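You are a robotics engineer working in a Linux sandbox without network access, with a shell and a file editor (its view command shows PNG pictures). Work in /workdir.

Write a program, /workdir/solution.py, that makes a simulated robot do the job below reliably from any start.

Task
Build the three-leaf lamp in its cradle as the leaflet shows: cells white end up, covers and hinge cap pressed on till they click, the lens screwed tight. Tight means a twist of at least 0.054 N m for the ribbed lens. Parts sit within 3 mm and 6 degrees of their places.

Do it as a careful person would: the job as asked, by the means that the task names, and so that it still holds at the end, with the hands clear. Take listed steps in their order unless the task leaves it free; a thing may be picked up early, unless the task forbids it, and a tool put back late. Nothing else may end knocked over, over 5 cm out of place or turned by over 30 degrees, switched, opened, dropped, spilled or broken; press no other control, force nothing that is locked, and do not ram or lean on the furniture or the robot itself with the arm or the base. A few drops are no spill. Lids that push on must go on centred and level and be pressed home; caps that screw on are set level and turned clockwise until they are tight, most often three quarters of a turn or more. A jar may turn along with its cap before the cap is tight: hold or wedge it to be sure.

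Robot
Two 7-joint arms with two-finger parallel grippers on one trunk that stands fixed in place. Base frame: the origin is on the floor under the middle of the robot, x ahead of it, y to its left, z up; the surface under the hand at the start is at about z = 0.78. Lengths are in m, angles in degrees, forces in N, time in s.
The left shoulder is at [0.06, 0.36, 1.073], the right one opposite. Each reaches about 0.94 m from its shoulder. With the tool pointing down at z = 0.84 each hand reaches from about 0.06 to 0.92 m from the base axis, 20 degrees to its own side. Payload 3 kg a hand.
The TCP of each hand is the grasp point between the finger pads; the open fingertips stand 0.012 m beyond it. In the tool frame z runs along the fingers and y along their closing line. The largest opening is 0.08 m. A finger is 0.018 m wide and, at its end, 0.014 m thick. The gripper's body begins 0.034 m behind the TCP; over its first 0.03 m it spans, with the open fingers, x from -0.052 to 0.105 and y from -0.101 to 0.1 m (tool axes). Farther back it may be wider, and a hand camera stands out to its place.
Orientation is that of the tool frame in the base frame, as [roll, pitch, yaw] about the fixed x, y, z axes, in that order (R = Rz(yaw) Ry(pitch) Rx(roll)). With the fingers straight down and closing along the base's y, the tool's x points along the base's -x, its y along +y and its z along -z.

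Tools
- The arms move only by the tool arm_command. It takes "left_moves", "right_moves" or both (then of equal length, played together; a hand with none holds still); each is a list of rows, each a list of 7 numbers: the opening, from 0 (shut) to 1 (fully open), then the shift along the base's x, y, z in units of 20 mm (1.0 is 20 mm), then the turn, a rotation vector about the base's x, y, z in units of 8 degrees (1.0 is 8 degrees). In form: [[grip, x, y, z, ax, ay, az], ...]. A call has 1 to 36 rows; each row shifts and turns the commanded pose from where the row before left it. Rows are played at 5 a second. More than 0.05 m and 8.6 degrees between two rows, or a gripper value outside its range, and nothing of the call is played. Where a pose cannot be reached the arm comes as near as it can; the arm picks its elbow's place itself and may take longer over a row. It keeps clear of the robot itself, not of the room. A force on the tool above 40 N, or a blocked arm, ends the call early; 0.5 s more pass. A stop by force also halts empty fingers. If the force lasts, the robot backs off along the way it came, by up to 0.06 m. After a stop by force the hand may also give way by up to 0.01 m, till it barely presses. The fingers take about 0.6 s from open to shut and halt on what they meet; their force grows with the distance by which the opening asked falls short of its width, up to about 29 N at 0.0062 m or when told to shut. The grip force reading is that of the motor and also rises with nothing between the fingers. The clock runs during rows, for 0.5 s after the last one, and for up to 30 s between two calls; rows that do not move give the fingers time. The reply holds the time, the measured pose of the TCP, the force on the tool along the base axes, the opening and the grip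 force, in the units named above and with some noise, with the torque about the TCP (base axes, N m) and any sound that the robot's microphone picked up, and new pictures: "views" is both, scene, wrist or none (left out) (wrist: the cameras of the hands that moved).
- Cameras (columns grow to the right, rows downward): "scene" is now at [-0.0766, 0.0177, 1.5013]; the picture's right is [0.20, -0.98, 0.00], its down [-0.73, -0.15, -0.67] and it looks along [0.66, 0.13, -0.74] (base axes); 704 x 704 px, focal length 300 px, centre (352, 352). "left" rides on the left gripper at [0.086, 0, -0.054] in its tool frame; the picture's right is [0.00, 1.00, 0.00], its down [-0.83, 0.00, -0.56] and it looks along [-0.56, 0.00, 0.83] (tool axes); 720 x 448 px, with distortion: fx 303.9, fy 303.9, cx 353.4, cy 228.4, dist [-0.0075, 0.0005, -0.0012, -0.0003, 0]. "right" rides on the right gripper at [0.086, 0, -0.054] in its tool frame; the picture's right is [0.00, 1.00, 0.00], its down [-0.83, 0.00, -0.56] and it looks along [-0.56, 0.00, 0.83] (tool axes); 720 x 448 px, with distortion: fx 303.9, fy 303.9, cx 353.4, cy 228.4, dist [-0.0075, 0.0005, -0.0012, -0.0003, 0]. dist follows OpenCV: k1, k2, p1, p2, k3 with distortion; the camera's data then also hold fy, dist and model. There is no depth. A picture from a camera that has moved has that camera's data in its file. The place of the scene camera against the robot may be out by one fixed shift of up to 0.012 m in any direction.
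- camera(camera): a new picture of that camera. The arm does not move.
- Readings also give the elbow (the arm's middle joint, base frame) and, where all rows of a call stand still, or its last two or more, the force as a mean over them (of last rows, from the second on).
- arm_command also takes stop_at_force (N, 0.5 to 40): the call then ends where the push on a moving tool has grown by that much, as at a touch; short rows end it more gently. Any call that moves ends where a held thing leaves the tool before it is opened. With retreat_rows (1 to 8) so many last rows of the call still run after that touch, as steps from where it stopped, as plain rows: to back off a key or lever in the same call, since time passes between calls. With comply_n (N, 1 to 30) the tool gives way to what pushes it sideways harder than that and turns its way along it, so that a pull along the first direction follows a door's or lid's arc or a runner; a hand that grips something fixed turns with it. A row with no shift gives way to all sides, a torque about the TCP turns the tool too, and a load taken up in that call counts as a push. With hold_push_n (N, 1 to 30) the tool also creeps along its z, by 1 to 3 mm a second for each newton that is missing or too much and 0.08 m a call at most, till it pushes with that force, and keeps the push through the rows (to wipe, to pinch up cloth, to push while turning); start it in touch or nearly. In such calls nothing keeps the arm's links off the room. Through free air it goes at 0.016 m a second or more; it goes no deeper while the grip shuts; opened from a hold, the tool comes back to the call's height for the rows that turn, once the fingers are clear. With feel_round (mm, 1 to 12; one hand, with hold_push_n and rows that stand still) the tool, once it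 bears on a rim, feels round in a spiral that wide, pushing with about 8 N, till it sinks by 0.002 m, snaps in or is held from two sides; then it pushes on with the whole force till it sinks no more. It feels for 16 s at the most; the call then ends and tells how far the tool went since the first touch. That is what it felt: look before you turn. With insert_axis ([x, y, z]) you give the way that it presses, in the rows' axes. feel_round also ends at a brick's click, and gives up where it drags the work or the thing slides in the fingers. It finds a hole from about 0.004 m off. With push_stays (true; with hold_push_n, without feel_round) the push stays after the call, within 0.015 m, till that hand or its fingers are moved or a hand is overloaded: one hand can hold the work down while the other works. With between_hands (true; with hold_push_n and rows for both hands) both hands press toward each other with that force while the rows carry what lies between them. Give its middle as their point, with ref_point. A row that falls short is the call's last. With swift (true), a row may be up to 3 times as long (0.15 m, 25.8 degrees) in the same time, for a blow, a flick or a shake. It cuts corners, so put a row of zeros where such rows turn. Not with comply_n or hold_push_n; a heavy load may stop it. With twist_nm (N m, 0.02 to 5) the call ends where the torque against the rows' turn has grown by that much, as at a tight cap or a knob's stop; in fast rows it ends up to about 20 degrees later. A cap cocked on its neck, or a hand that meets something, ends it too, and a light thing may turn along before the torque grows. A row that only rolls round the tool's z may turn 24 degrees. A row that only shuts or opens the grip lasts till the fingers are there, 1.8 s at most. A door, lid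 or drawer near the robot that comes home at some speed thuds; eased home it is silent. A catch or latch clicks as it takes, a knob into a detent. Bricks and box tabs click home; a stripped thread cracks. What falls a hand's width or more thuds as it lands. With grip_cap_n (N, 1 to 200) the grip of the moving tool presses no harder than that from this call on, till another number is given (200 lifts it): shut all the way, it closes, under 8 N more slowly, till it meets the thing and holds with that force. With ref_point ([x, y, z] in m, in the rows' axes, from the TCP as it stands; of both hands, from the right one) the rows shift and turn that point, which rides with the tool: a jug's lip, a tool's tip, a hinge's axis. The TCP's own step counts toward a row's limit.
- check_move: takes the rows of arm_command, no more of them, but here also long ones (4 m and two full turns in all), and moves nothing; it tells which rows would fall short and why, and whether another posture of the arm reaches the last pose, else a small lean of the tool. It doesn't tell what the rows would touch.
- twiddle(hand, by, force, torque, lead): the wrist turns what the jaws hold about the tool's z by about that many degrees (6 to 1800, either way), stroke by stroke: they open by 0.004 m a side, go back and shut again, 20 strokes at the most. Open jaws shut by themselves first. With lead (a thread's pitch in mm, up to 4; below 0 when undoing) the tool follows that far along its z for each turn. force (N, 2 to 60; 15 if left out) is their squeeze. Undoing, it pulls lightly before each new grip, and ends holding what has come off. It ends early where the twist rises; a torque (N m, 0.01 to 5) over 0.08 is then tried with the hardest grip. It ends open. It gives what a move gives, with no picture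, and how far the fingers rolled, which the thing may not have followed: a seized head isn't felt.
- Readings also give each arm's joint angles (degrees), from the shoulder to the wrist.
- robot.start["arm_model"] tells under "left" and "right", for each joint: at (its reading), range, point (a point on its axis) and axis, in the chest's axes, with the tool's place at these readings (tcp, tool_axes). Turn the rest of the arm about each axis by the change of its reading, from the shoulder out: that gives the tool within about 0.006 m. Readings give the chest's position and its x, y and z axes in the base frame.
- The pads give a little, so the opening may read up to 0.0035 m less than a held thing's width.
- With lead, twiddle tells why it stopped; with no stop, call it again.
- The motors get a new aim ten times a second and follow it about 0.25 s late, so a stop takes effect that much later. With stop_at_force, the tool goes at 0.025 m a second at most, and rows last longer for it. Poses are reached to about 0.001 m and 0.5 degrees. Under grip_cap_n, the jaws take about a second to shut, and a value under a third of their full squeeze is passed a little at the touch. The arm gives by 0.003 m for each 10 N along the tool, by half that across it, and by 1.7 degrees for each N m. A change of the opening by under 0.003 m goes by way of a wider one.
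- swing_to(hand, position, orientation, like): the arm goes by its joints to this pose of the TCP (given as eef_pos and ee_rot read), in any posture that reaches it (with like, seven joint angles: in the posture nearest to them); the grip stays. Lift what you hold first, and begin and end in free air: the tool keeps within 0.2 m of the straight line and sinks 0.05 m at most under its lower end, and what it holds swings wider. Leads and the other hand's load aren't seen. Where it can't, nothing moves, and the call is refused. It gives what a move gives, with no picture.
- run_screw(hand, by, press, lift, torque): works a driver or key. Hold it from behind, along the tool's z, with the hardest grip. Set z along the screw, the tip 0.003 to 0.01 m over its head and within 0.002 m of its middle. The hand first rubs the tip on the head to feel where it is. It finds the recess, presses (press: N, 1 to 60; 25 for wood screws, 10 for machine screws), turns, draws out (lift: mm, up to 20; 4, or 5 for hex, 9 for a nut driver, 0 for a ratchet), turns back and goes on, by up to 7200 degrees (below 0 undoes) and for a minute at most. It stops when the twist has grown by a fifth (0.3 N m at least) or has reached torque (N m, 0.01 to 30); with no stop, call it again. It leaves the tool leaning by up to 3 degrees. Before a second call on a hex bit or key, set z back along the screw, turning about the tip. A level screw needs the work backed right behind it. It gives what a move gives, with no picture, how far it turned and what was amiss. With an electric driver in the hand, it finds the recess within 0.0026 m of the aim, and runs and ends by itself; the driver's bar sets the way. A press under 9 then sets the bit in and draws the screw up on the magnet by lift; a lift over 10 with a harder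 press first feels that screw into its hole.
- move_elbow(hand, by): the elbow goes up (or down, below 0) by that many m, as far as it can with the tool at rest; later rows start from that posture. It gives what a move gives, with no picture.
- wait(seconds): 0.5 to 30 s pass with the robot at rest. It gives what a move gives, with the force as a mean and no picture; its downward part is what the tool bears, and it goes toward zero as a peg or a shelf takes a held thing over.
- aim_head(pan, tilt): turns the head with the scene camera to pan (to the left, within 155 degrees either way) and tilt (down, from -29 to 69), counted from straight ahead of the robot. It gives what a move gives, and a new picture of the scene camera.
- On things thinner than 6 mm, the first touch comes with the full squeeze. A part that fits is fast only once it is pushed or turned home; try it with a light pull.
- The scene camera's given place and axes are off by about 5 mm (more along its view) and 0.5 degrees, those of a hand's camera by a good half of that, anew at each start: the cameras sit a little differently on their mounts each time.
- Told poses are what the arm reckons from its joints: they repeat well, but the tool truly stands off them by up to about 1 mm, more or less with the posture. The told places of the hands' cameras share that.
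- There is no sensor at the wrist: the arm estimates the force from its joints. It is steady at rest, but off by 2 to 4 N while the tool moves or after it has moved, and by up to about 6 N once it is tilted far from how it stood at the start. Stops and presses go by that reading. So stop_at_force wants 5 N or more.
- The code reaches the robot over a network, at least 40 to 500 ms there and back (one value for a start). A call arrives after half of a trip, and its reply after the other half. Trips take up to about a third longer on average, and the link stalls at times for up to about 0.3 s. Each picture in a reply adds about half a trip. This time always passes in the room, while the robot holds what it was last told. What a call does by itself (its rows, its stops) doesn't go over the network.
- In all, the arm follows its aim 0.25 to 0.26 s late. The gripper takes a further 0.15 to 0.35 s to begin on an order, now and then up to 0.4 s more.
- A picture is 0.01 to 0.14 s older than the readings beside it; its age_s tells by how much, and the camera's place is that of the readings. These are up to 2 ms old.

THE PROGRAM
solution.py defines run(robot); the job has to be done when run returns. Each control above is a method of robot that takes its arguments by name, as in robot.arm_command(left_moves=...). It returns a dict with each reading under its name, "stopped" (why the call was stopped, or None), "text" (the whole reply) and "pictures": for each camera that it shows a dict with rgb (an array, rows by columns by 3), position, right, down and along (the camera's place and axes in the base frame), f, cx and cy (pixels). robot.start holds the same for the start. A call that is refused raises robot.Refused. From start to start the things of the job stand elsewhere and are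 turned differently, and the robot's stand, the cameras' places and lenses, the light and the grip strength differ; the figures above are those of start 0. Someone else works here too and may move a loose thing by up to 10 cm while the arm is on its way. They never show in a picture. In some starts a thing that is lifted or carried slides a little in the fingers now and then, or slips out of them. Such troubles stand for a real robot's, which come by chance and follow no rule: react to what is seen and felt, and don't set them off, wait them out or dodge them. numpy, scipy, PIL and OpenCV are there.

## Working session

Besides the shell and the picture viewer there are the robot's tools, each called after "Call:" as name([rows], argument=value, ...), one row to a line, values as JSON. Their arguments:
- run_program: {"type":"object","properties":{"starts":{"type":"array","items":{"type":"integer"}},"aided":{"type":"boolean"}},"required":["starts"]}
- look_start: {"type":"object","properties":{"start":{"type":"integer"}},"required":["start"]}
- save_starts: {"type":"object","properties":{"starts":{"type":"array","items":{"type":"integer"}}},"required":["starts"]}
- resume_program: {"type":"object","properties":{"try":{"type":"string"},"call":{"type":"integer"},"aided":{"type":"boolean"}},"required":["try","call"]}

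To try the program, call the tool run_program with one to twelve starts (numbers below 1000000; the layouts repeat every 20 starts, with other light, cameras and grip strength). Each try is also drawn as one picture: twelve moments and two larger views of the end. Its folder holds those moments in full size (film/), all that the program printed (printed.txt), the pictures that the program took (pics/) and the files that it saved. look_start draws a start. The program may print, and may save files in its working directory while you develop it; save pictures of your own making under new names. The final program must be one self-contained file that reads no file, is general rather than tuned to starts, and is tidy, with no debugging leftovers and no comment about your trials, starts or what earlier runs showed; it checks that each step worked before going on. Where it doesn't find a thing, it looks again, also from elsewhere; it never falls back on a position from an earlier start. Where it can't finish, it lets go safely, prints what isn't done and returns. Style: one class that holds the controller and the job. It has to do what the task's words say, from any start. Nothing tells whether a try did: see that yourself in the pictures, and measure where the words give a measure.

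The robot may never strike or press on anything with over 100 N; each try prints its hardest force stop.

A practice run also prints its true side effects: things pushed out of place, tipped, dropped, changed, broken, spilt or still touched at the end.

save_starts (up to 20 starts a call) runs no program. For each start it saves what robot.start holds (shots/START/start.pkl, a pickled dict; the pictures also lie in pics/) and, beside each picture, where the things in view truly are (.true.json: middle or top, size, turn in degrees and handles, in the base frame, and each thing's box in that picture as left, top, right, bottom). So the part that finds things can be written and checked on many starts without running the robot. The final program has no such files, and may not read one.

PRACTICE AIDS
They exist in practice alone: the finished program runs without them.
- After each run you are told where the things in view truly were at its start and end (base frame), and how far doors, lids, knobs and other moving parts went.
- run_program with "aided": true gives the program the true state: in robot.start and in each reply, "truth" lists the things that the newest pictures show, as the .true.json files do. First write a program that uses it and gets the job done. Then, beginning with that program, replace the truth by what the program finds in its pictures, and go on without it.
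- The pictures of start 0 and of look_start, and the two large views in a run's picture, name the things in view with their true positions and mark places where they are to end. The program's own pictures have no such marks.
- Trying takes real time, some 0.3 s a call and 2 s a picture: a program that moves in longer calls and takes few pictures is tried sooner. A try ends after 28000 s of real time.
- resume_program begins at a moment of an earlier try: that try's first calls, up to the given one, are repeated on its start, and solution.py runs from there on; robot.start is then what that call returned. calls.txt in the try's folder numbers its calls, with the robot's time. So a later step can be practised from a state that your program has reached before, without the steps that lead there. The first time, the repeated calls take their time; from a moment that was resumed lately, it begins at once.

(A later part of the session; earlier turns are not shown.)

```bash
cd /workdir; sed -n 361,705p src/f_job.py
```

```text
        return [("direct", seating),
                ("over", by_family(lambda *hold: next(handovers(part.kind, seating, things, *hold), NO_WAY))),
                ("aside", by_family(partial(best_placement, upright, things))),
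                ("aside", by_family(lambda hand, grip: best_placement(loose_places(part, grip, spots), things, hand, grip)))]

    def plan(self, part, seat):
        """The best way to pick the part up and go on with it that the arm can follow, if there is any."""
        for plan in picks(part, self.hands_for(centre(part)), self.world(part), self.routes(part, seat)):
            self.park(OTHER[plan.pick.hand])
            heights = ((plan.pick.pose, (60, 0, 120)), (plan.onward.pose, (60, 0)))
            if self.reaches(plan.pick.hand, [shift(z=up) @ pose for pose, ups in heights for up in ups]):
                return plan
        part.refusals += 1
        return None

    def drag(self, part):
        """Drags a part that no hand can grip where it lies into the open."""
        for way in islice(drags(part, self.hands_for(centre(part)), self.cradle.pose, self.world(part)), 12):
            self.park(OTHER[way.hand])
            if self.reaches(way.hand, [shift(z=60) @ way.pose, way.pose, shift(*way.step) @ way.pose]):
                break
        else:
            raise Setback(f"no hand can get at the {part.kind}")
        hand, self.opening[way.hand] = way.hand, 0.0
        self.travel(hand, shift(z=25) @ way.pose)
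        self.move(hand, shift(z=-12) @ way.pose, force=6)
        self.move(hand, shift(*way.step) @ self.aim[hand], force=25, hold_push_n=6)
        part.pose = shift(*(self.tool(hand) - way.pose)[:2, 3]) @ part.pose
        self.move(hand, shift(z=40) @ self.aim[hand])

    def grasp(self, hand, part, grip, views, beyond=0):
        """From just in front of the part: makes sure that it is still there, and shuts the fingers on it."""
        view, others = self.look(hand), self.world(part)
        freedom = np.array((1.5, 1.5, 0.2, 0.15, 0.15, 2) if part.flat else (1.5, 1.5, 1.5, 2, 2, 2))
        check = fit(fit([part], [view] + views, others, freedom).items, [view], others, freedom / 4)
        if check.support < 0.35:
            raise Setback(f"the {part.kind} is not where it was")
        part.pose = check.items[0].pose
        goal = part.pose @ grip.take
        self.move(hand, goal @ shift(z=-30))
        self.move(hand, goal @ shift(z=beyond), force=6 if beyond else 8)
        if norm(self.tool(hand)[:3, 3] - goal[:3, 3]) > 3.5:
            raise Setback(f"the fingers met something on their way to the {part.kind}")
        self.grip(hand, 0)
        if self.width(hand) > grip.width + 1:
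            self.grip(hand, 0)
        if not -4 < self.width(hand) - grip.width < 2:
            raise Setback(f"the fingers did not shut on the {part.kind} as they should")
        self.loose = [item for item in self.loose if item is not part]
        self.held[hand] = thing(part.kind, part.form, inv(grip.pose))
        self.held[hand].width = grip.width

    def hold(self, hand):
        """The grip that the hand now has on its part."""
        return Record(pose=inv(self.held[hand].pose), width=self.held[hand].width)

    def let_go(self, hand):
        """Opens the fingers a little and draws back; gives the part as it was left."""
        item = self.in_hand(hand, self.tool(hand))[0]
        self.grip(hand, self.held.pop(hand).width + 7)
        self.move(hand, self.aim[hand] @ shift(z=-30))
        return item

    def choose(self, hand, places):
        """The best of the places to which the hand can bring its part."""
        for way in islice(placements(places, self.world(), hand, self.hold(hand)), 12):
            if self.reaches(hand, [shift(z=60) @ way.pose, way.pose]):
                return way.place
        raise Setback(f"the {hand} hand finds no way to put the {self.held[hand].kind} down")

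    def set_down(self, hand):
        """Puts the held part by on a free spot, the right way up if it can."""
        item, board = self.held[hand], self.cradle.pose
        loose = loose_places(item, self.hold(hand), free_spots(item.kind, board, self.world()))
        place = self.choose(hand, upright_places(item.kind, board, self.world()) + loose)
        self.travel(hand, shift(z=45) @ place.pose @ inv(item.pose))
        with suppress(Setback):
            self.measure_held(hand, self.look(hand))
        self.move(hand, shift(z=30) @ place.pose @ inv(item.pose))
        self.move(hand, shift(z=-3) @ place.pose @ inv(item.pose), force=6)
        self.loose.append(self.let_go(hand))

    def hand_over(self, giver, seat):
        """Passes the held part to the other hand, in a grip with which that one can seat it."""
        kind, taker, things = self.held[giver].kind, OTHER[giver], self.world()
        self.measure_held(giver, self.look(giver))
        for way in islice(handovers(kind, self.seating(kind, seat, things), things, giver, self.hold(giver)), 12):
            if self.reaches(giver, [way.pose]) and self.reaches(taker, [way.taking @ shift(z=-110), way.taking]):
                break
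        else:
            raise Setback(f"the hands find no way to pass the {kind} on")
        self.travel(giver, way.pose)
        part = thing(kind, FORMS[kind], self.measure_held(giver, self.look(giver)))
        self.opening[taker] = min(way.grip.width + 14, 80)
        self.travel(taker, part.pose @ way.grip.pose @ shift(z=-110))
        self.move(taker, part.pose @ way.grip.pose @ shift(z=-45))
        self.grasp(taker, part, way.grip, [])
        self.let_go(giver)
        self.move(giver, self.aim[giver] @ shift(z=-80))
        self.park(giver)
        return taker

    def fetch(self, kind, seat):
        """Gets a part into a hand that can seat it, and gives that hand."""
        for _ in range(4):
            part, views = self.locate(kind, seat)
            plan = self.plan(part, seat)
            if not plan:
                self.drag(part)
                continue
            hand, self.opening[plan.pick.hand] = plan.pick.hand, plan.pick.opening
            self.travel(hand, plan.pick.pose @ shift(z=-45))
            by_its_tab = kind == "strip" and plan.pick.grip.width < 15
            self.grasp(hand, part, plan.pick.grip, views, 2 * by_its_tab)
            self.move(hand, shift(z=40) @ self.aim[hand])
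            if plan.route != "aside":
                return hand if plan.route == "direct" else self.hand_over(hand, seat)
            self.set_down(hand)
        raise Setback(f"no good grip on the {kind} is to be had")

    def insert(self, hand, key):
        """Brings the held part over its seat by sight and lowers it in by feel."""
        kind, rules = key[0], FITTING[key[0]]

        def goal(height, nudge=(0, 0)):
            return self.seat(*key) @ shift(*nudge, height) @ place.turn @ inv(self.held[hand].pose)

        def offset():
            pose = self.measure_held(hand, self.register(hand))
            return inv(self.seat(*key)) @ pose @ inv(place.turn)

        for _ in range(3):
            place = self.choose(hand, seat_places(kind, self.seat(*key)))
            entry = max(rules.entry, place.drop)
            self.travel(hand, goal(entry + 28))
            offset()
            if hand_room(goal(place.drop), self.held[hand].width + 7, self.world()) > 0:
                break
        self.placing = Record(hand=hand, turn=place.turn, left_at=self.seat(*key) @ place.turn)
        for nudge in ((0, 0), (0, 0), (0, 0.6), (0, -0.6), (0.6, 0), (-0.6, 0)):
            self.ease(hand, goal(entry + 12, nudge), goal(entry + 6, nudge))
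            offset()
            for height in (3, 2.5, 3, 2.5):
                self.ease(hand, goal(entry + height, nudge))
                if norm((carry(offset(), rules.tip) - rules.tip)[:2] - nudge) < rules.aim:
                    break
            self.move(hand, goal(place.drop or -rules.beyond, nudge), force=rules.force)
            proud = misfit(thing(kind, FORMS[kind], offset()), np.eye(4))[1]
            if proud < place.drop + rules.slack or self.has_snapped(kind):
                return
            self.move(hand, shift(z=entry + 12 - min(proud, entry)) @ self.aim[hand])
            offset()
        raise Setback(f"the {kind} does not go into its place")

    def snap_fits(self):
        """The covers and the cap that are on, the latest first."""
        return [key for key in reversed(self.built) if key[0] in SNAPS]

    def has_snapped(self, kind):
        """Whether the part that is being placed has been heard to snap home already."""
        return kind in SNAPS and self.snaps > len(self.snap_fits())

    def press(self, hand, item, force):
        """Presses down with the shut fingers on the middle of the item, or on whatever stands on it there."""
        middle = carry(item.pose, item.form.high * UP)
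        over = [carry(other.pose, other.form.skin) for other in (item, *self.built.values())]
        top = max(points[norm(points[:, :2] - middle[:2], axis=1) < 16, 2].max(initial=0) for points in over)
        pose = shift(*middle[:2], top + 12) @ turn("z", yaw_of(self.aim[hand])) @ DOWN
        self.opening[hand] = 0.0
        self.travel(hand, shift(z=25) @ pose)
        self.move(hand, shift(z=-6 - force / 2) @ pose, force=force)
        self.move(hand, shift(z=25) @ pose)

    def settle_hub(self):
        """Presses the hub back into its socket if it has been tipped."""
        if norm(rotvec(self.play.get(("hub", 0), np.eye(4)))[:2]) > 2.4:
            self.press(self.nearest_hand(self.cradle.pose[:3, 3]), self.built["hub", 0], 10)
            self.play["hub", 0] = np.eye(4)
            self.arrange()

    def press_home(self):
        """Presses the covers and the cap till each has been heard to snap home."""
        keys = self.snap_fits()
        for turn_number, key in enumerate(keys[:1] + keys * 2):
            hand = self.nearest_hand(centre(self.built[key]))
            if turn_number:
                self.check_again(hand, key)
            self.press(hand, self.built[key], 30)
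            if self.snaps >= len(keys):
                return
        print("all covers sit flush and have been pressed, but one snap went unheard")
        self.snaps = len(keys)

    def inspect(self, hand, key, offset, left_at, yaws):
        """Looks at the seat from above with the hand at these yaws, and gives the part as it shows there.

        The part should sit at that offset from the seat; left_at is where it was let go.
        """
        kind, views = key[0], []
        self.opening[hand] = 80.0
        for yaw in yaws:
            seat = self.seat(*key) @ offset
            self.travel(hand, placed(turn("z", yaw) @ DOWN, carry(seat, (0, 0, FORMS[kind].high[2] + 60))))
            views.append(self.register(hand, [thing(kind, FORMS[kind], seat)]))
        seat = self.seat(*key) @ offset
        starts = ((seat, (0.7, 0.7, 0.4, 0.7, 0.7, 1.2)), (left_at, (2, 2, 3, 4, 4, 3)), (shift(z=5) @ seat, (2, 2, 4, 8, 8, 4)))
        result = best_fit([fit([thing(kind, FORMS[kind], pose)], views, self.world(), spread) for pose, spread in starts])
        item = result.items[0]
        item.merit = result.support
        if kind == "cell" and not band_shows(item, views):
            item.pose = turned_over(item)[0]
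        return item

    def confirm(self, key):
        """Checks that the part just placed sits in its seat, and presses it down if it stands proud."""
        kind, placing = key[0], self.placing
        easy = easy_yaw(placing.hand, self.seat(*key))
        for attempt in range(4):
            yaws = (easy + 50, easy - 50) if attempt else (yaw_of(self.aim[placing.hand]),)
            item = self.inspect(placing.hand, key, placing.turn, placing.left_at, yaws)
            aside, proud = misfit(item, self.seat(*key) @ placing.turn)
            in_line = item.merit > 0.3 and aside < 3 and item.pose[2, 2] > 0
            if (in_line and proud < 2) or self.has_snapped(kind):
                self.placing = None
                self.built[key] = item
                self.play[key] = inv(self.seat(*key)) @ item.pose @ inv(placing.turn) if kind in PLAY else np.eye(4)
                self.arrange()
                return
            if in_line and kind in ("hub", "cell", *SNAPS):
                self.press(placing.hand, item, 10)
            elif attempt:
                break
        self.placing, self.last_seen[kind] = None, centre(item)
        self.loose += [item] * (item.merit > 0.4)
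        raise Setback(f"the {kind} does not sit right")

    def check_again(self, hand, key):
        """Checks that a part put on earlier is still in its seat."""
        if key[0] == "cover":
            self.placing = Record(hand=hand, turn=np.eye(4), left_at=self.built.pop(key).pose)
            self.confirm(key)

    def install(self, key):
        """Fetches a part, seats it and checks it."""
        if not self.held and not self.placing:
            self.settle_hub()
        if self.held or not self.placing:
            hand = next(iter(self.held), None) or self.fetch(key[0], self.seat(*key))
            self.insert(hand, key)
            self.placing.left_at = self.let_go(hand).pose
        self.confirm(key)

    def twiddle(self, hand, angle, torque):
        """Turns the lens by up to that angle, or till the twist has risen to the torque. Gives how far the fingers went."""
        self.reply = self.call("twiddle", hand=hand, by=angle, force=6, torque=torque, lead=LENS_PITCH * int(np.sign(angle)))
        self.aim[hand] = self.tool(hand)
        return self.reply["fingers rolled"]

    def tighten(self, hand):
        """Turns the lens till it takes the full twist and goes no further. Gives how far that was, or None if it never did."""
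        turned = []
        while len(turned) < 10 and sum(turned) < 1500:
            turned.append(self.twiddle(hand, 900, LENS_TORQUE))
            if "twist" in str(self.reply["stopped"]) and turned[-1] < 6:
                return sum(turned)
        return None

    def straddle_lens(self, hand):
        """Brings the open fingers down round the lens."""
        cap = self.built["cap", 0]
        tool = turn("z", easy_yaw(hand, cap.pose)) @ DOWN
        self.opening[hand] = 66.0
        self.travel(hand, placed(tool, carry(cap.pose, (0, 0, 85))))
        self.register(hand)
        self.ease(hand, placed(tool, carry(cap.pose, (0, 0, 40))))

    def lens_is_down(self, hand):
        """Whether the lens shows at the bottom of its thread."""
        key, home = ("lens", 0), shift(z=-LENS_TRAVEL)
        lens = self.built.pop(key)
        try:
            seen = self.inspect(hand, key, home, lens.pose, easy_yaw(hand, lens.pose) + np.array([50, -50]))
        finally:
            self.built[key] = lens
        return misfit(seen, self.seat(*key) @ home)[1] < 1.8

    def screw_lens(self):
        """Screws the lens tight. One that binds early or never takes is undone, to be set on anew."""
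        key = "lens", 0
        hand = self.nearest_hand(self.seat(*key)[:3, 3])
        self.straddle_lens(hand)
        turned = self.tighten(hand)
        self.move(hand, shift(z=40) @ self.aim[hand])
        if turned is None or not (turned / 360 * LENS_PITCH > 0.85 * LENS_TRAVEL or self.lens_is_down(hand)):
            self.straddle_lens(hand)
            self.twiddle(hand, -900, 0.3)
            self.loose.append(self.built.pop(key))
            raise Setback("the lens does not screw down as it should")
        self.tight = True

    def recover(self):
        """After a setback: lifts the hands clear, and puts by what they still hold."""
        for hand in SIDE:
            if hand not in self.held and (self.aim[hand][2, 3] < 960 or self.held):
                self.grip(hand, self.width(hand) + 7)
                self.move(hand, self.aim[hand] @ shift(z=-35))
        for hand in list(self.held):
            self.placing = None
            self.park(OTHER[hand])
            self.move(hand, shift(z=25) @ self.aim[hand])
            self.set_down(hand)

    def still_to_do(self):
        """The steps that are left, in their order, each as its name and what does it."""
        steps = [("finding the cradle", self.find_station)] * (not self.surveyed)
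        if self.snaps < len(self.snap_fits()) and not self.placing and not self.held:
            steps.append((f"pressing home all {len(self.snap_fits())} snap fits", self.press_home))
        steps += [(f"{key[0]} {key[1] + 1} of {COUNT[key[0]]}", partial(self.install, key)) for key in PARTS if key not in self.built]
        return steps + [("screwing the lens tight", self.screw_lens)] * (not self.tight)

    def attempt(self, step):
        """Does a step; after a setback, gets ready to go on. Tells whether the step was done."""
        try:
            step()
            return True
        except (Setback, self.robot.Refused) as setback:
            print("setback:", setback)
        for _ in range(3):
            with suppress(Setback, self.robot.Refused):
                self.recover()
                break
        return False

    def build(self):
        tries = Counter()
        while (steps := self.still_to_do()) and tries[steps[0][0]] < 8:
            tries[steps[0][0]] += 1
            self.attempt(steps[0][1])
        for hand in SIDE:
            any(self.attempt(partial(self.park, hand)) for _ in range(3))
        print("not done: " + ", ".join(name for name, _ in steps) if steps else "the lamp is built")


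def run(robot):
    LampBuilder(robot).build()
```

```bash
cd /workdir; cat dev/wrap.py; cat dev/t45.py; cat dev/t37.py; cat dev/t32.py; cat dev/sum.py; cat dev/sec.sh; cat dev/ed.py
```

```text
# ======================= development wrapper
import pickle, time, traceback, sys
np.set_printoptions(precision=1, suppress=True, linewidth=200)
T0 = time.time()
_log = open("log.txt", "w")
def L(*a): print(*a, file=_log, flush=True)
def six(T): return np.r_[T[:3, 3], rotvec(T)]
def tyaw(T): return "(%.1f %.1f %.1f | yaw %.1f tilt %.1f)" % (*T[:3, 3], heading(T[:3, 0]), angle_between(T[:3, 2], UP))
def bbc(item):
    if item.kind == "hub": return centre(item)
    return carry(item.pose, (item.form.low + item.form.high) / 2)
class Spy:
    def __init__(s, robot): s.r = robot; s.start = robot.start; s.Refused = robot.Refused; s.n = 0; s.truth = []; s.t = 0; s.drop = None
    def __getattr__(s, name):
        def call(**kw):
            s.n += 1
            if s.drop and name == "arm_command" and len(kw.get(s.drop[0] + "_moves", ())) > 3:
                h, w = s.drop; s.drop = None; rows = [list(r) for r in kw[h + "_moves"]]; k = int(RNG.integers(0, len(rows) - 2)); rows = rows[:k + 4]
                for r in rows[k:]: r[0] = min((w + 10) / 80, 1)
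                s.r.arm_command(**{h + "_moves": rows}); s.n += 1
                r = s.r.arm_command(**{h + "_moves": [[0] * 7] * 2}); r["stopped"] = "forced drop"; L("  FORCED", k, np.array(r[h + "_eef_pos"]) * 1000); return r
            try: r = getattr(s.r, name)(**kw)
            except s.Refused as e:
                L("   refused", name, str(e)[:300]); raise
            s.t = r.get("time_s", s.t)
            if name == "camera": s.truth = r.get("truth") or []
            if name in ("camera", "check_move") and r.get("heard"): L("   #%d %s" % (s.n, name), "heard:", r["heard"])
            if name == "check_move":
                if "fall short" in r["text"]: L("   check:", r["text"][:18], r["text"].split("(", 1)[-1][:110].replace("\n", " / "))
            elif name != "camera":
                h = kw.get("hand") or ("left" if "left_moves" in kw else "right")
                if r.get("stopped") or r.get("heard") or kw.get("stop_at_force", 9) != 9 or name != "arm_command":
                    L("   #%d %s %s" % (s.n, name, h), np.array(r[h + "_eef_pos"]) * 1000, "F", r[h + "_ft_force"], "w", r[h + "_width"], "stop:", str(r.get("stopped")).replace("the force on the tool changed by as much as was asked", "F").split("; the c")[0][:90], "heard:", r.get("heard"))
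                    if name == "twiddle": L("     ", [l for l in r["text"].split("\n") if not l.startswith(("left", "right", "chest", "head"))], r[h + "_ft_torque"])
            return r
        return call
class Dev(LampBuilder):
    shots = 0
    def tr(s, item):
        name = item.kind
        c = [t for t in s.robot.truth if t["name"].split()[-1] == name]
        if not c: return ""
        t = min(c, key=lambda t: norm(np.array(t["centre"]) * 1000 - bbc(item)))
        if name == "hub":
            t = dict(t); t["centre"] = np.array(t["centre"]) - 0.0065 * np.array([np.cos(np.radians(t["yaw"] + 90)), np.sin(np.radians(t["yaw"] + 90)), 0])
        return "e-t %s y%s t%s" % (bbc(item) - np.array(t["centre"]) * 1000, t.get("yaw"), t.get("tilt"))
    def look(s, hand):
        v = super().look(hand); s.shots += 1
        pic = {k: v.picture[k] for k in v.picture}
        ser = lambda it: (it.kind, it.pose.copy())
        pickle.dump(dict(pic=pic, tool=v.tool, hand=hand, mount=s.mount[hand], gain=s.gain[hand], truth=s.robot.truth, call=s.robot.n, width=s.width(hand),
                         other=(s.tool(OTHER[hand]), s.width(OTHER[hand])), station=[ser(i) for i in s.station], loose=[ser(i) for i in s.loose],
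                         built={k: ser(i) for k, i in s.built.items()}, held={k: ser(i) for k, i in s.held.items()}, caller=sys._getframe(2).f_code.co_name + "." + sys._getframe(1).f_code.co_name),
                    open("v%03d.pkl" % s.shots, "wb"))
        return v
    def find_station(s):
        super().find_station()
        L("cradle", tyaw(s.cradle.pose), "t", s.robot.t, "cpu %.0f" % time.process_time())
        for it in s.loose: L("  ", it.kind, "%.2f" % it.merit, tyaw(it.pose))
    def locate(s, kind, *a):
        r = super().locate(kind, *a); p = r[0]
        L("  located v%d" % s.shots, kind, "%.2f" % p.merit, "flat" * p.flat, tyaw(p.pose), s.tr(p)); return r
    def plan(s, *a):
        t = time.process_time(); q = super().plan(*a)
        if not q: L("  no plan"); return q
        p = q.pick
        L("  plan", q.route, p.hand, "cost %.2f" % q.cost, "grip", p.grip.pose[:3, 3], p.grip.pose[:3, 2], "cam %.1f" % p.grip.pose[0, 0], "twist", rotvec(inv(p.grip.pose) @ p.grip.take).round(), "w", p.grip.width, "open %.0f" % p.opening, "drop", getattr(getattr(q.onward, "place", None), "drop", None), "cpu %.0f" % (time.process_time() - t)); return q
    def grasp(s, hand, part, *a):
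        try: super().grasp(hand, part, *a)
        finally: L("  grasp v%d" % s.shots, tyaw(part.pose), s.tr(part), "width %.1f" % s.width(hand))
    def choose(s, hand, places):
        p = super().choose(hand, places); s._place = p; return p
    def insert(s, hand, key):
        s.tried = getattr(s, "tried", []) + [key]
        if s.tried.count(key) <= DROPS.get("n", 1) and RNG.random() < DROPS.get(key[0], 0): s.robot.drop = (hand, s.width(hand))
        return super().insert(hand, key)
    def drag(s, *a):
        L("  drag"); return super().drag(*a)
    def press(s, hand, item, force):
        L("  press", item.kind, force); return super().press(hand, item, force)
    def hand_over(s, *a):
        L("  hand over"); return super().hand_over(*a)
    def set_down(s, *a):
        L("  set down"); super().set_down(*a); L("   at", tyaw(s.loose[-1].pose))
    def register(s, hand, *a):
        b = s.bias[hand].copy(); v = super().register(hand, *a)
        s._reg = "bias %s hub %s" % (s.bias[hand], six(s.play.get(("hub", 0), np.eye(4)))[3:]); return v
    def measure_held(s, hand, view):
        b = s.held[hand].pose.copy(); p = super().measure_held(hand, view)
        it = thing(s.held[hand].kind, s.held[hand].form, p)
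        L("   held v%d" % s.shots, "change", six(s.held[hand].pose @ inv(b)), "to place", tyaw(inv(shift(z=-getattr(s._place, "drop", 0)) @ s._place.pose) @ p) if hasattr(s, "_place") else "", s.tr(it), getattr(s, "_reg", "")); return p
    def move(s, hand, *corners, **kw):
        try: return super().move(hand, *corners, **kw)
        except Setback:
            L("   miss", s.tool(hand)[:3, 3] - corners[-1][:3, 3], six(inv(corners[-1]) @ s.tool(hand))[3:], "goal", corners[-1][:3, 3], "lean/yaw", rotvec(facing(-corners[-1][:3, 2])), round(yaw_of(corners[-1])), s.reply[hand + "_joint angles"], s.reply[hand + "_ft_force"], "w", s.width(hand)); raise
    def inspect(s, hand, key, offset, *a):
        r = super().inspect(hand, key, offset, *a); seat = s.seat(*key) @ offset
        L("  inspect v%d" % s.shots, "%.2f" % r.merit, tyaw(inv(seat) @ r.pose), "misfit %.1f %.1f" % misfit(r, seat), s.tr(r), s._reg); return r
    def attempt(s, step):
        name = getattr(step, "func", step).__name__; a = getattr(step, "args", ((),))[0]
        L("==", name, a, "call", s.robot.n, "t", s.robot.t, "cpu %.0f" % time.process_time(), "v", s.shots, "snaps", s.snaps)
        if a and a[0] == globals().get("STOP_AT"): raise KeyboardInterrupt
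        def logged():
            try: step()
            except Setback as e:
                L("  SETBACK", e, "call", s.robot.n, "v", s.shots); s.setbacks = getattr(s, "setbacks", 0) + ("slipped" not in str(e))
                if s.setbacks >= MAX_SETBACKS: raise KeyboardInterrupt
                raise
        return super().attempt(logged)
def run(robot):
    global RNG
    RNG = np.random.default_rng(int(sum(robot.start["left_eef_pos"]) * 1e4) + DROPS.get("seed", 0))
    d = Dev(Spy(robot))
    try: d.build()
    except KeyboardInterrupt: print("dev stop")
    except Exception: L(traceback.format_exc()); print(traceback.format_exc()[-600:])
    L("final", [(t["name"].split()[-1], t["centre"], t.get("yaw"), t.get("tilt")) for t in d.robot.truth][:0], "real %.0f" % (time.time() - T0))
    L("end call", d.robot.n, "t", d.robot.t, "cpu %.0f" % time.process_time())
from t37 import *
b,v=fromview('028_start18',95); part=[p for p in b.loose if p.kind=='strip'][0]; show(b,part,'strip',2,'18')
b,v=fromview('023_start9',84); part=[p for p in b.loose if p.kind=='strip'][0]; show(b,part,'strip',2,'9')
for n in (0,1,6,18):
    for i in range(3):
        b,part=setup(n,'strip',i,(SS[n][0]-54+78*i,SS[n][1]-205)); show(b,part,'strip',i,n)
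    b,part=setup(n,'cap',0,(0,0)); show(b,part,'cap',0,n)
    part.pose=part.pose@shift(z=26.3)@turn('x',180); show(b,part,'cap',0,n)
from t32 import *
def fromview(run,n):
    v=V(run,n); b=Fake(0); b.station=v.station; b.cradle=v.station[0]; b.built=v.built; b.loose=v.loose; return b,v
if __name__=='__main__':
    b,v=fromview('023_start9',84)
    part=[p for p in b.loose if p.kind=='strip'][0]; print(six(part.pose))
    things=b.world(part); seat=b.seat('strip',2); hands=b.hands_for(centre(part)); print(hands)
    direct=by_family(partial(best_placement,seat_places('strip',seat),things))
    for h in SIDE: print(h,[direct(h,g).cost for g in GRIPS['strip'][:4]])
    for g in GRIPS['strip']:
        p=part.pose@g.take
        if p[2,2]<-0.4 and g.pose[0,0]>0: print(g.pose[:3,3].round(),g.pose[:3,2].round(1),'%.1f'%strain('right',p),'room %.1f'%hand_room(p,37,things),clears_part('strip',g),next(handovers('strip',direct,things,'right',g),NO_WAY).cost)
from t21 import *
def setup(n,kind,i,at=None):
    b=Fake(n); part=min([p for p in b.loose if p.kind==kind],key=lambda p:norm(centre(p)[:2]-at))
    for k,j in [(k,j) for k,c in COUNT.items() for j in range(c)]:
        if (k,j)==(kind,i): break
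        b.built[k,j]=thing(k,FORMS[k],b.seat(k,j)); q=next(p for p in b.loose if p.kind==k and p is not part); b.loose=[p for p in b.loose if p is not q]
    return b,part
def ly(p): return 'lean %s yaw %.0f'%(rotvec(facing(-p[:3,2]))[:2].round(),yaw_of(p))
def show(b,part,kind,i,tag,both=False):
    seat=b.seat(kind,i); things=b.world(part); hands=b.hands_for(centre(part)); t0=time.time(); done=set()
    for q in picks(part,hands,things,b.routes(part,seat)):
        if q.route in done: continue
        done.add(q.route); pl=q.pick; name=q.route
        print(tag,kind,name,'%.0fs'%(time.time()-t0),end=' ')
        print(pl.hand,'cost %.1f'%q.cost,pl.grip.pose[:3,3].round(),pl.grip.pose[:3,2],'twist',rotvec(inv(pl.grip.pose)@pl.grip.take).round(),(inv(pl.grip.pose)@pl.grip.take)[:3,3].round(),'open %.0f'%pl.opening,'room %.1f'%hand_room(pl.pose,pl.opening,things),ly(pl.pose),'| then',ly(q.onward.pose),getattr(q.onward.place,'drop',q.onward.pose[:3,3].round()) if name!='over' else (ly(q.onward.taking),q.onward.taking[:3,3].round(),q.onward.grip.pose[:3,2:].T.round(1).tolist()))
        if not both or len(done)>1: break
    if not done:
        print(tag,kind,'NONE %.0fs'%(time.time()-t0),end=' '); w=next(drags(part,hands,b.cradle.pose,things),None)
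        print('drag',w and (w.hand,ly(w.pose),w.step.round()),'%.0fs'%(time.time()-t0))
if __name__=='__main__':
  for n,kind,i,at in((3,'cell',2,(721,52)),(17,'cell',2,(820,-29)),(8,'cell',2,(457,465)),(19,'hub',0,(822,226)),(0,'cover',2,(690,-121)),(3,'cover',2,(718,-271)),(6,'cover',2,(607,-226)),(19,'cover',2,(795,-405))):
    if sys.argv[1:] and kind not in sys.argv[1:]: continue
    b,part=setup(n,kind,i,at); show(b,part,kind,i,n,kind=='cell')
import sys,glob,re
for d in sorted(glob.glob(f'/workdir/runs/{sys.argv[1]}_*')):
    L=open(d+'/log.txt').read().split('\n'); out=[]; cur=None; n=0
    for l in L:
        if l.startswith('== '):
            if n>7: out.append(f'{cur}:{n} held')
            cur=re.sub(r"[ '()]",'',l[3:l.index(' call')]).replace('install',''); n=0
        n+=l.startswith('   held')
        for k in('SETBACK','press','hand over','set down','drag','no plan','refused','miss'):
            if l.strip().startswith(k) and not l.strip().endswith(' 30'): out.append(f'{cur}:{l.strip()[:60] if k in("SETBACK","refused") else k}')
    snd=''.join({'snap':'S','pop':'p'}.get(w.strip(),'['+w+']') if w!='PRESS' else '_' for l in L for w in (['PRESS'] if l.strip().startswith('press') and l.endswith(' 30') else l.split('heard: ')[1].split(',') if 'heard: ' in l and 'heard: None' not in l else []))
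    rolled=re.findall(r"fingers rolled: ([-\d.]+)",'\n'.join(L))
    mis=[(float(a),float(b)) for a,b in re.findall(r"misfit ([-\d.]+) ([-\d.]+)",'\n'.join(L))]
    mer=[float(a) for a in re.findall(r"inspect v\d+ ([\d.]+)",'\n'.join(L))]
    print(d[14:],out,snd,'| rolled',rolled,'| worst misfit %.1f %.1f merit %.2f'%(max(m[0] for m in mis),max(m[1] for m in mis),min(mer)) if mis else '',L[-2])
#!/bin/bash
# sec.sh run kind index
awk -v k="== install ('$2', $3)" 'index($0,"== ")==1{on=(index($0,k)==1)} on' /workdir/runs/$1/log.txt | sed -e 's/change \[[^]]*\] //' -e 's/stopped in row [0-9]* ([a-z]* hand): //' -e 's/arm_command //' | cut -c1-${4:-170}
class Ed:
    def __init__(s,p): s.p='/workdir/'+p; s.s=open(s.p).read()
    def rep(s,a,b,n=1):
        assert s.s.count(a)==n,(a,s.s.count(a)); s.s=s.s.replace(a,b); return s
    def between(s,a,b,new):
        i=s.s.index(a); s.s=s.s[:i]+new+s.s[s.s.index(b,i):]; return s
    def __enter__(s): return s
    def __exit__(s,t,*a):
        if not t: open(s.p,'w').write(s.s)
```

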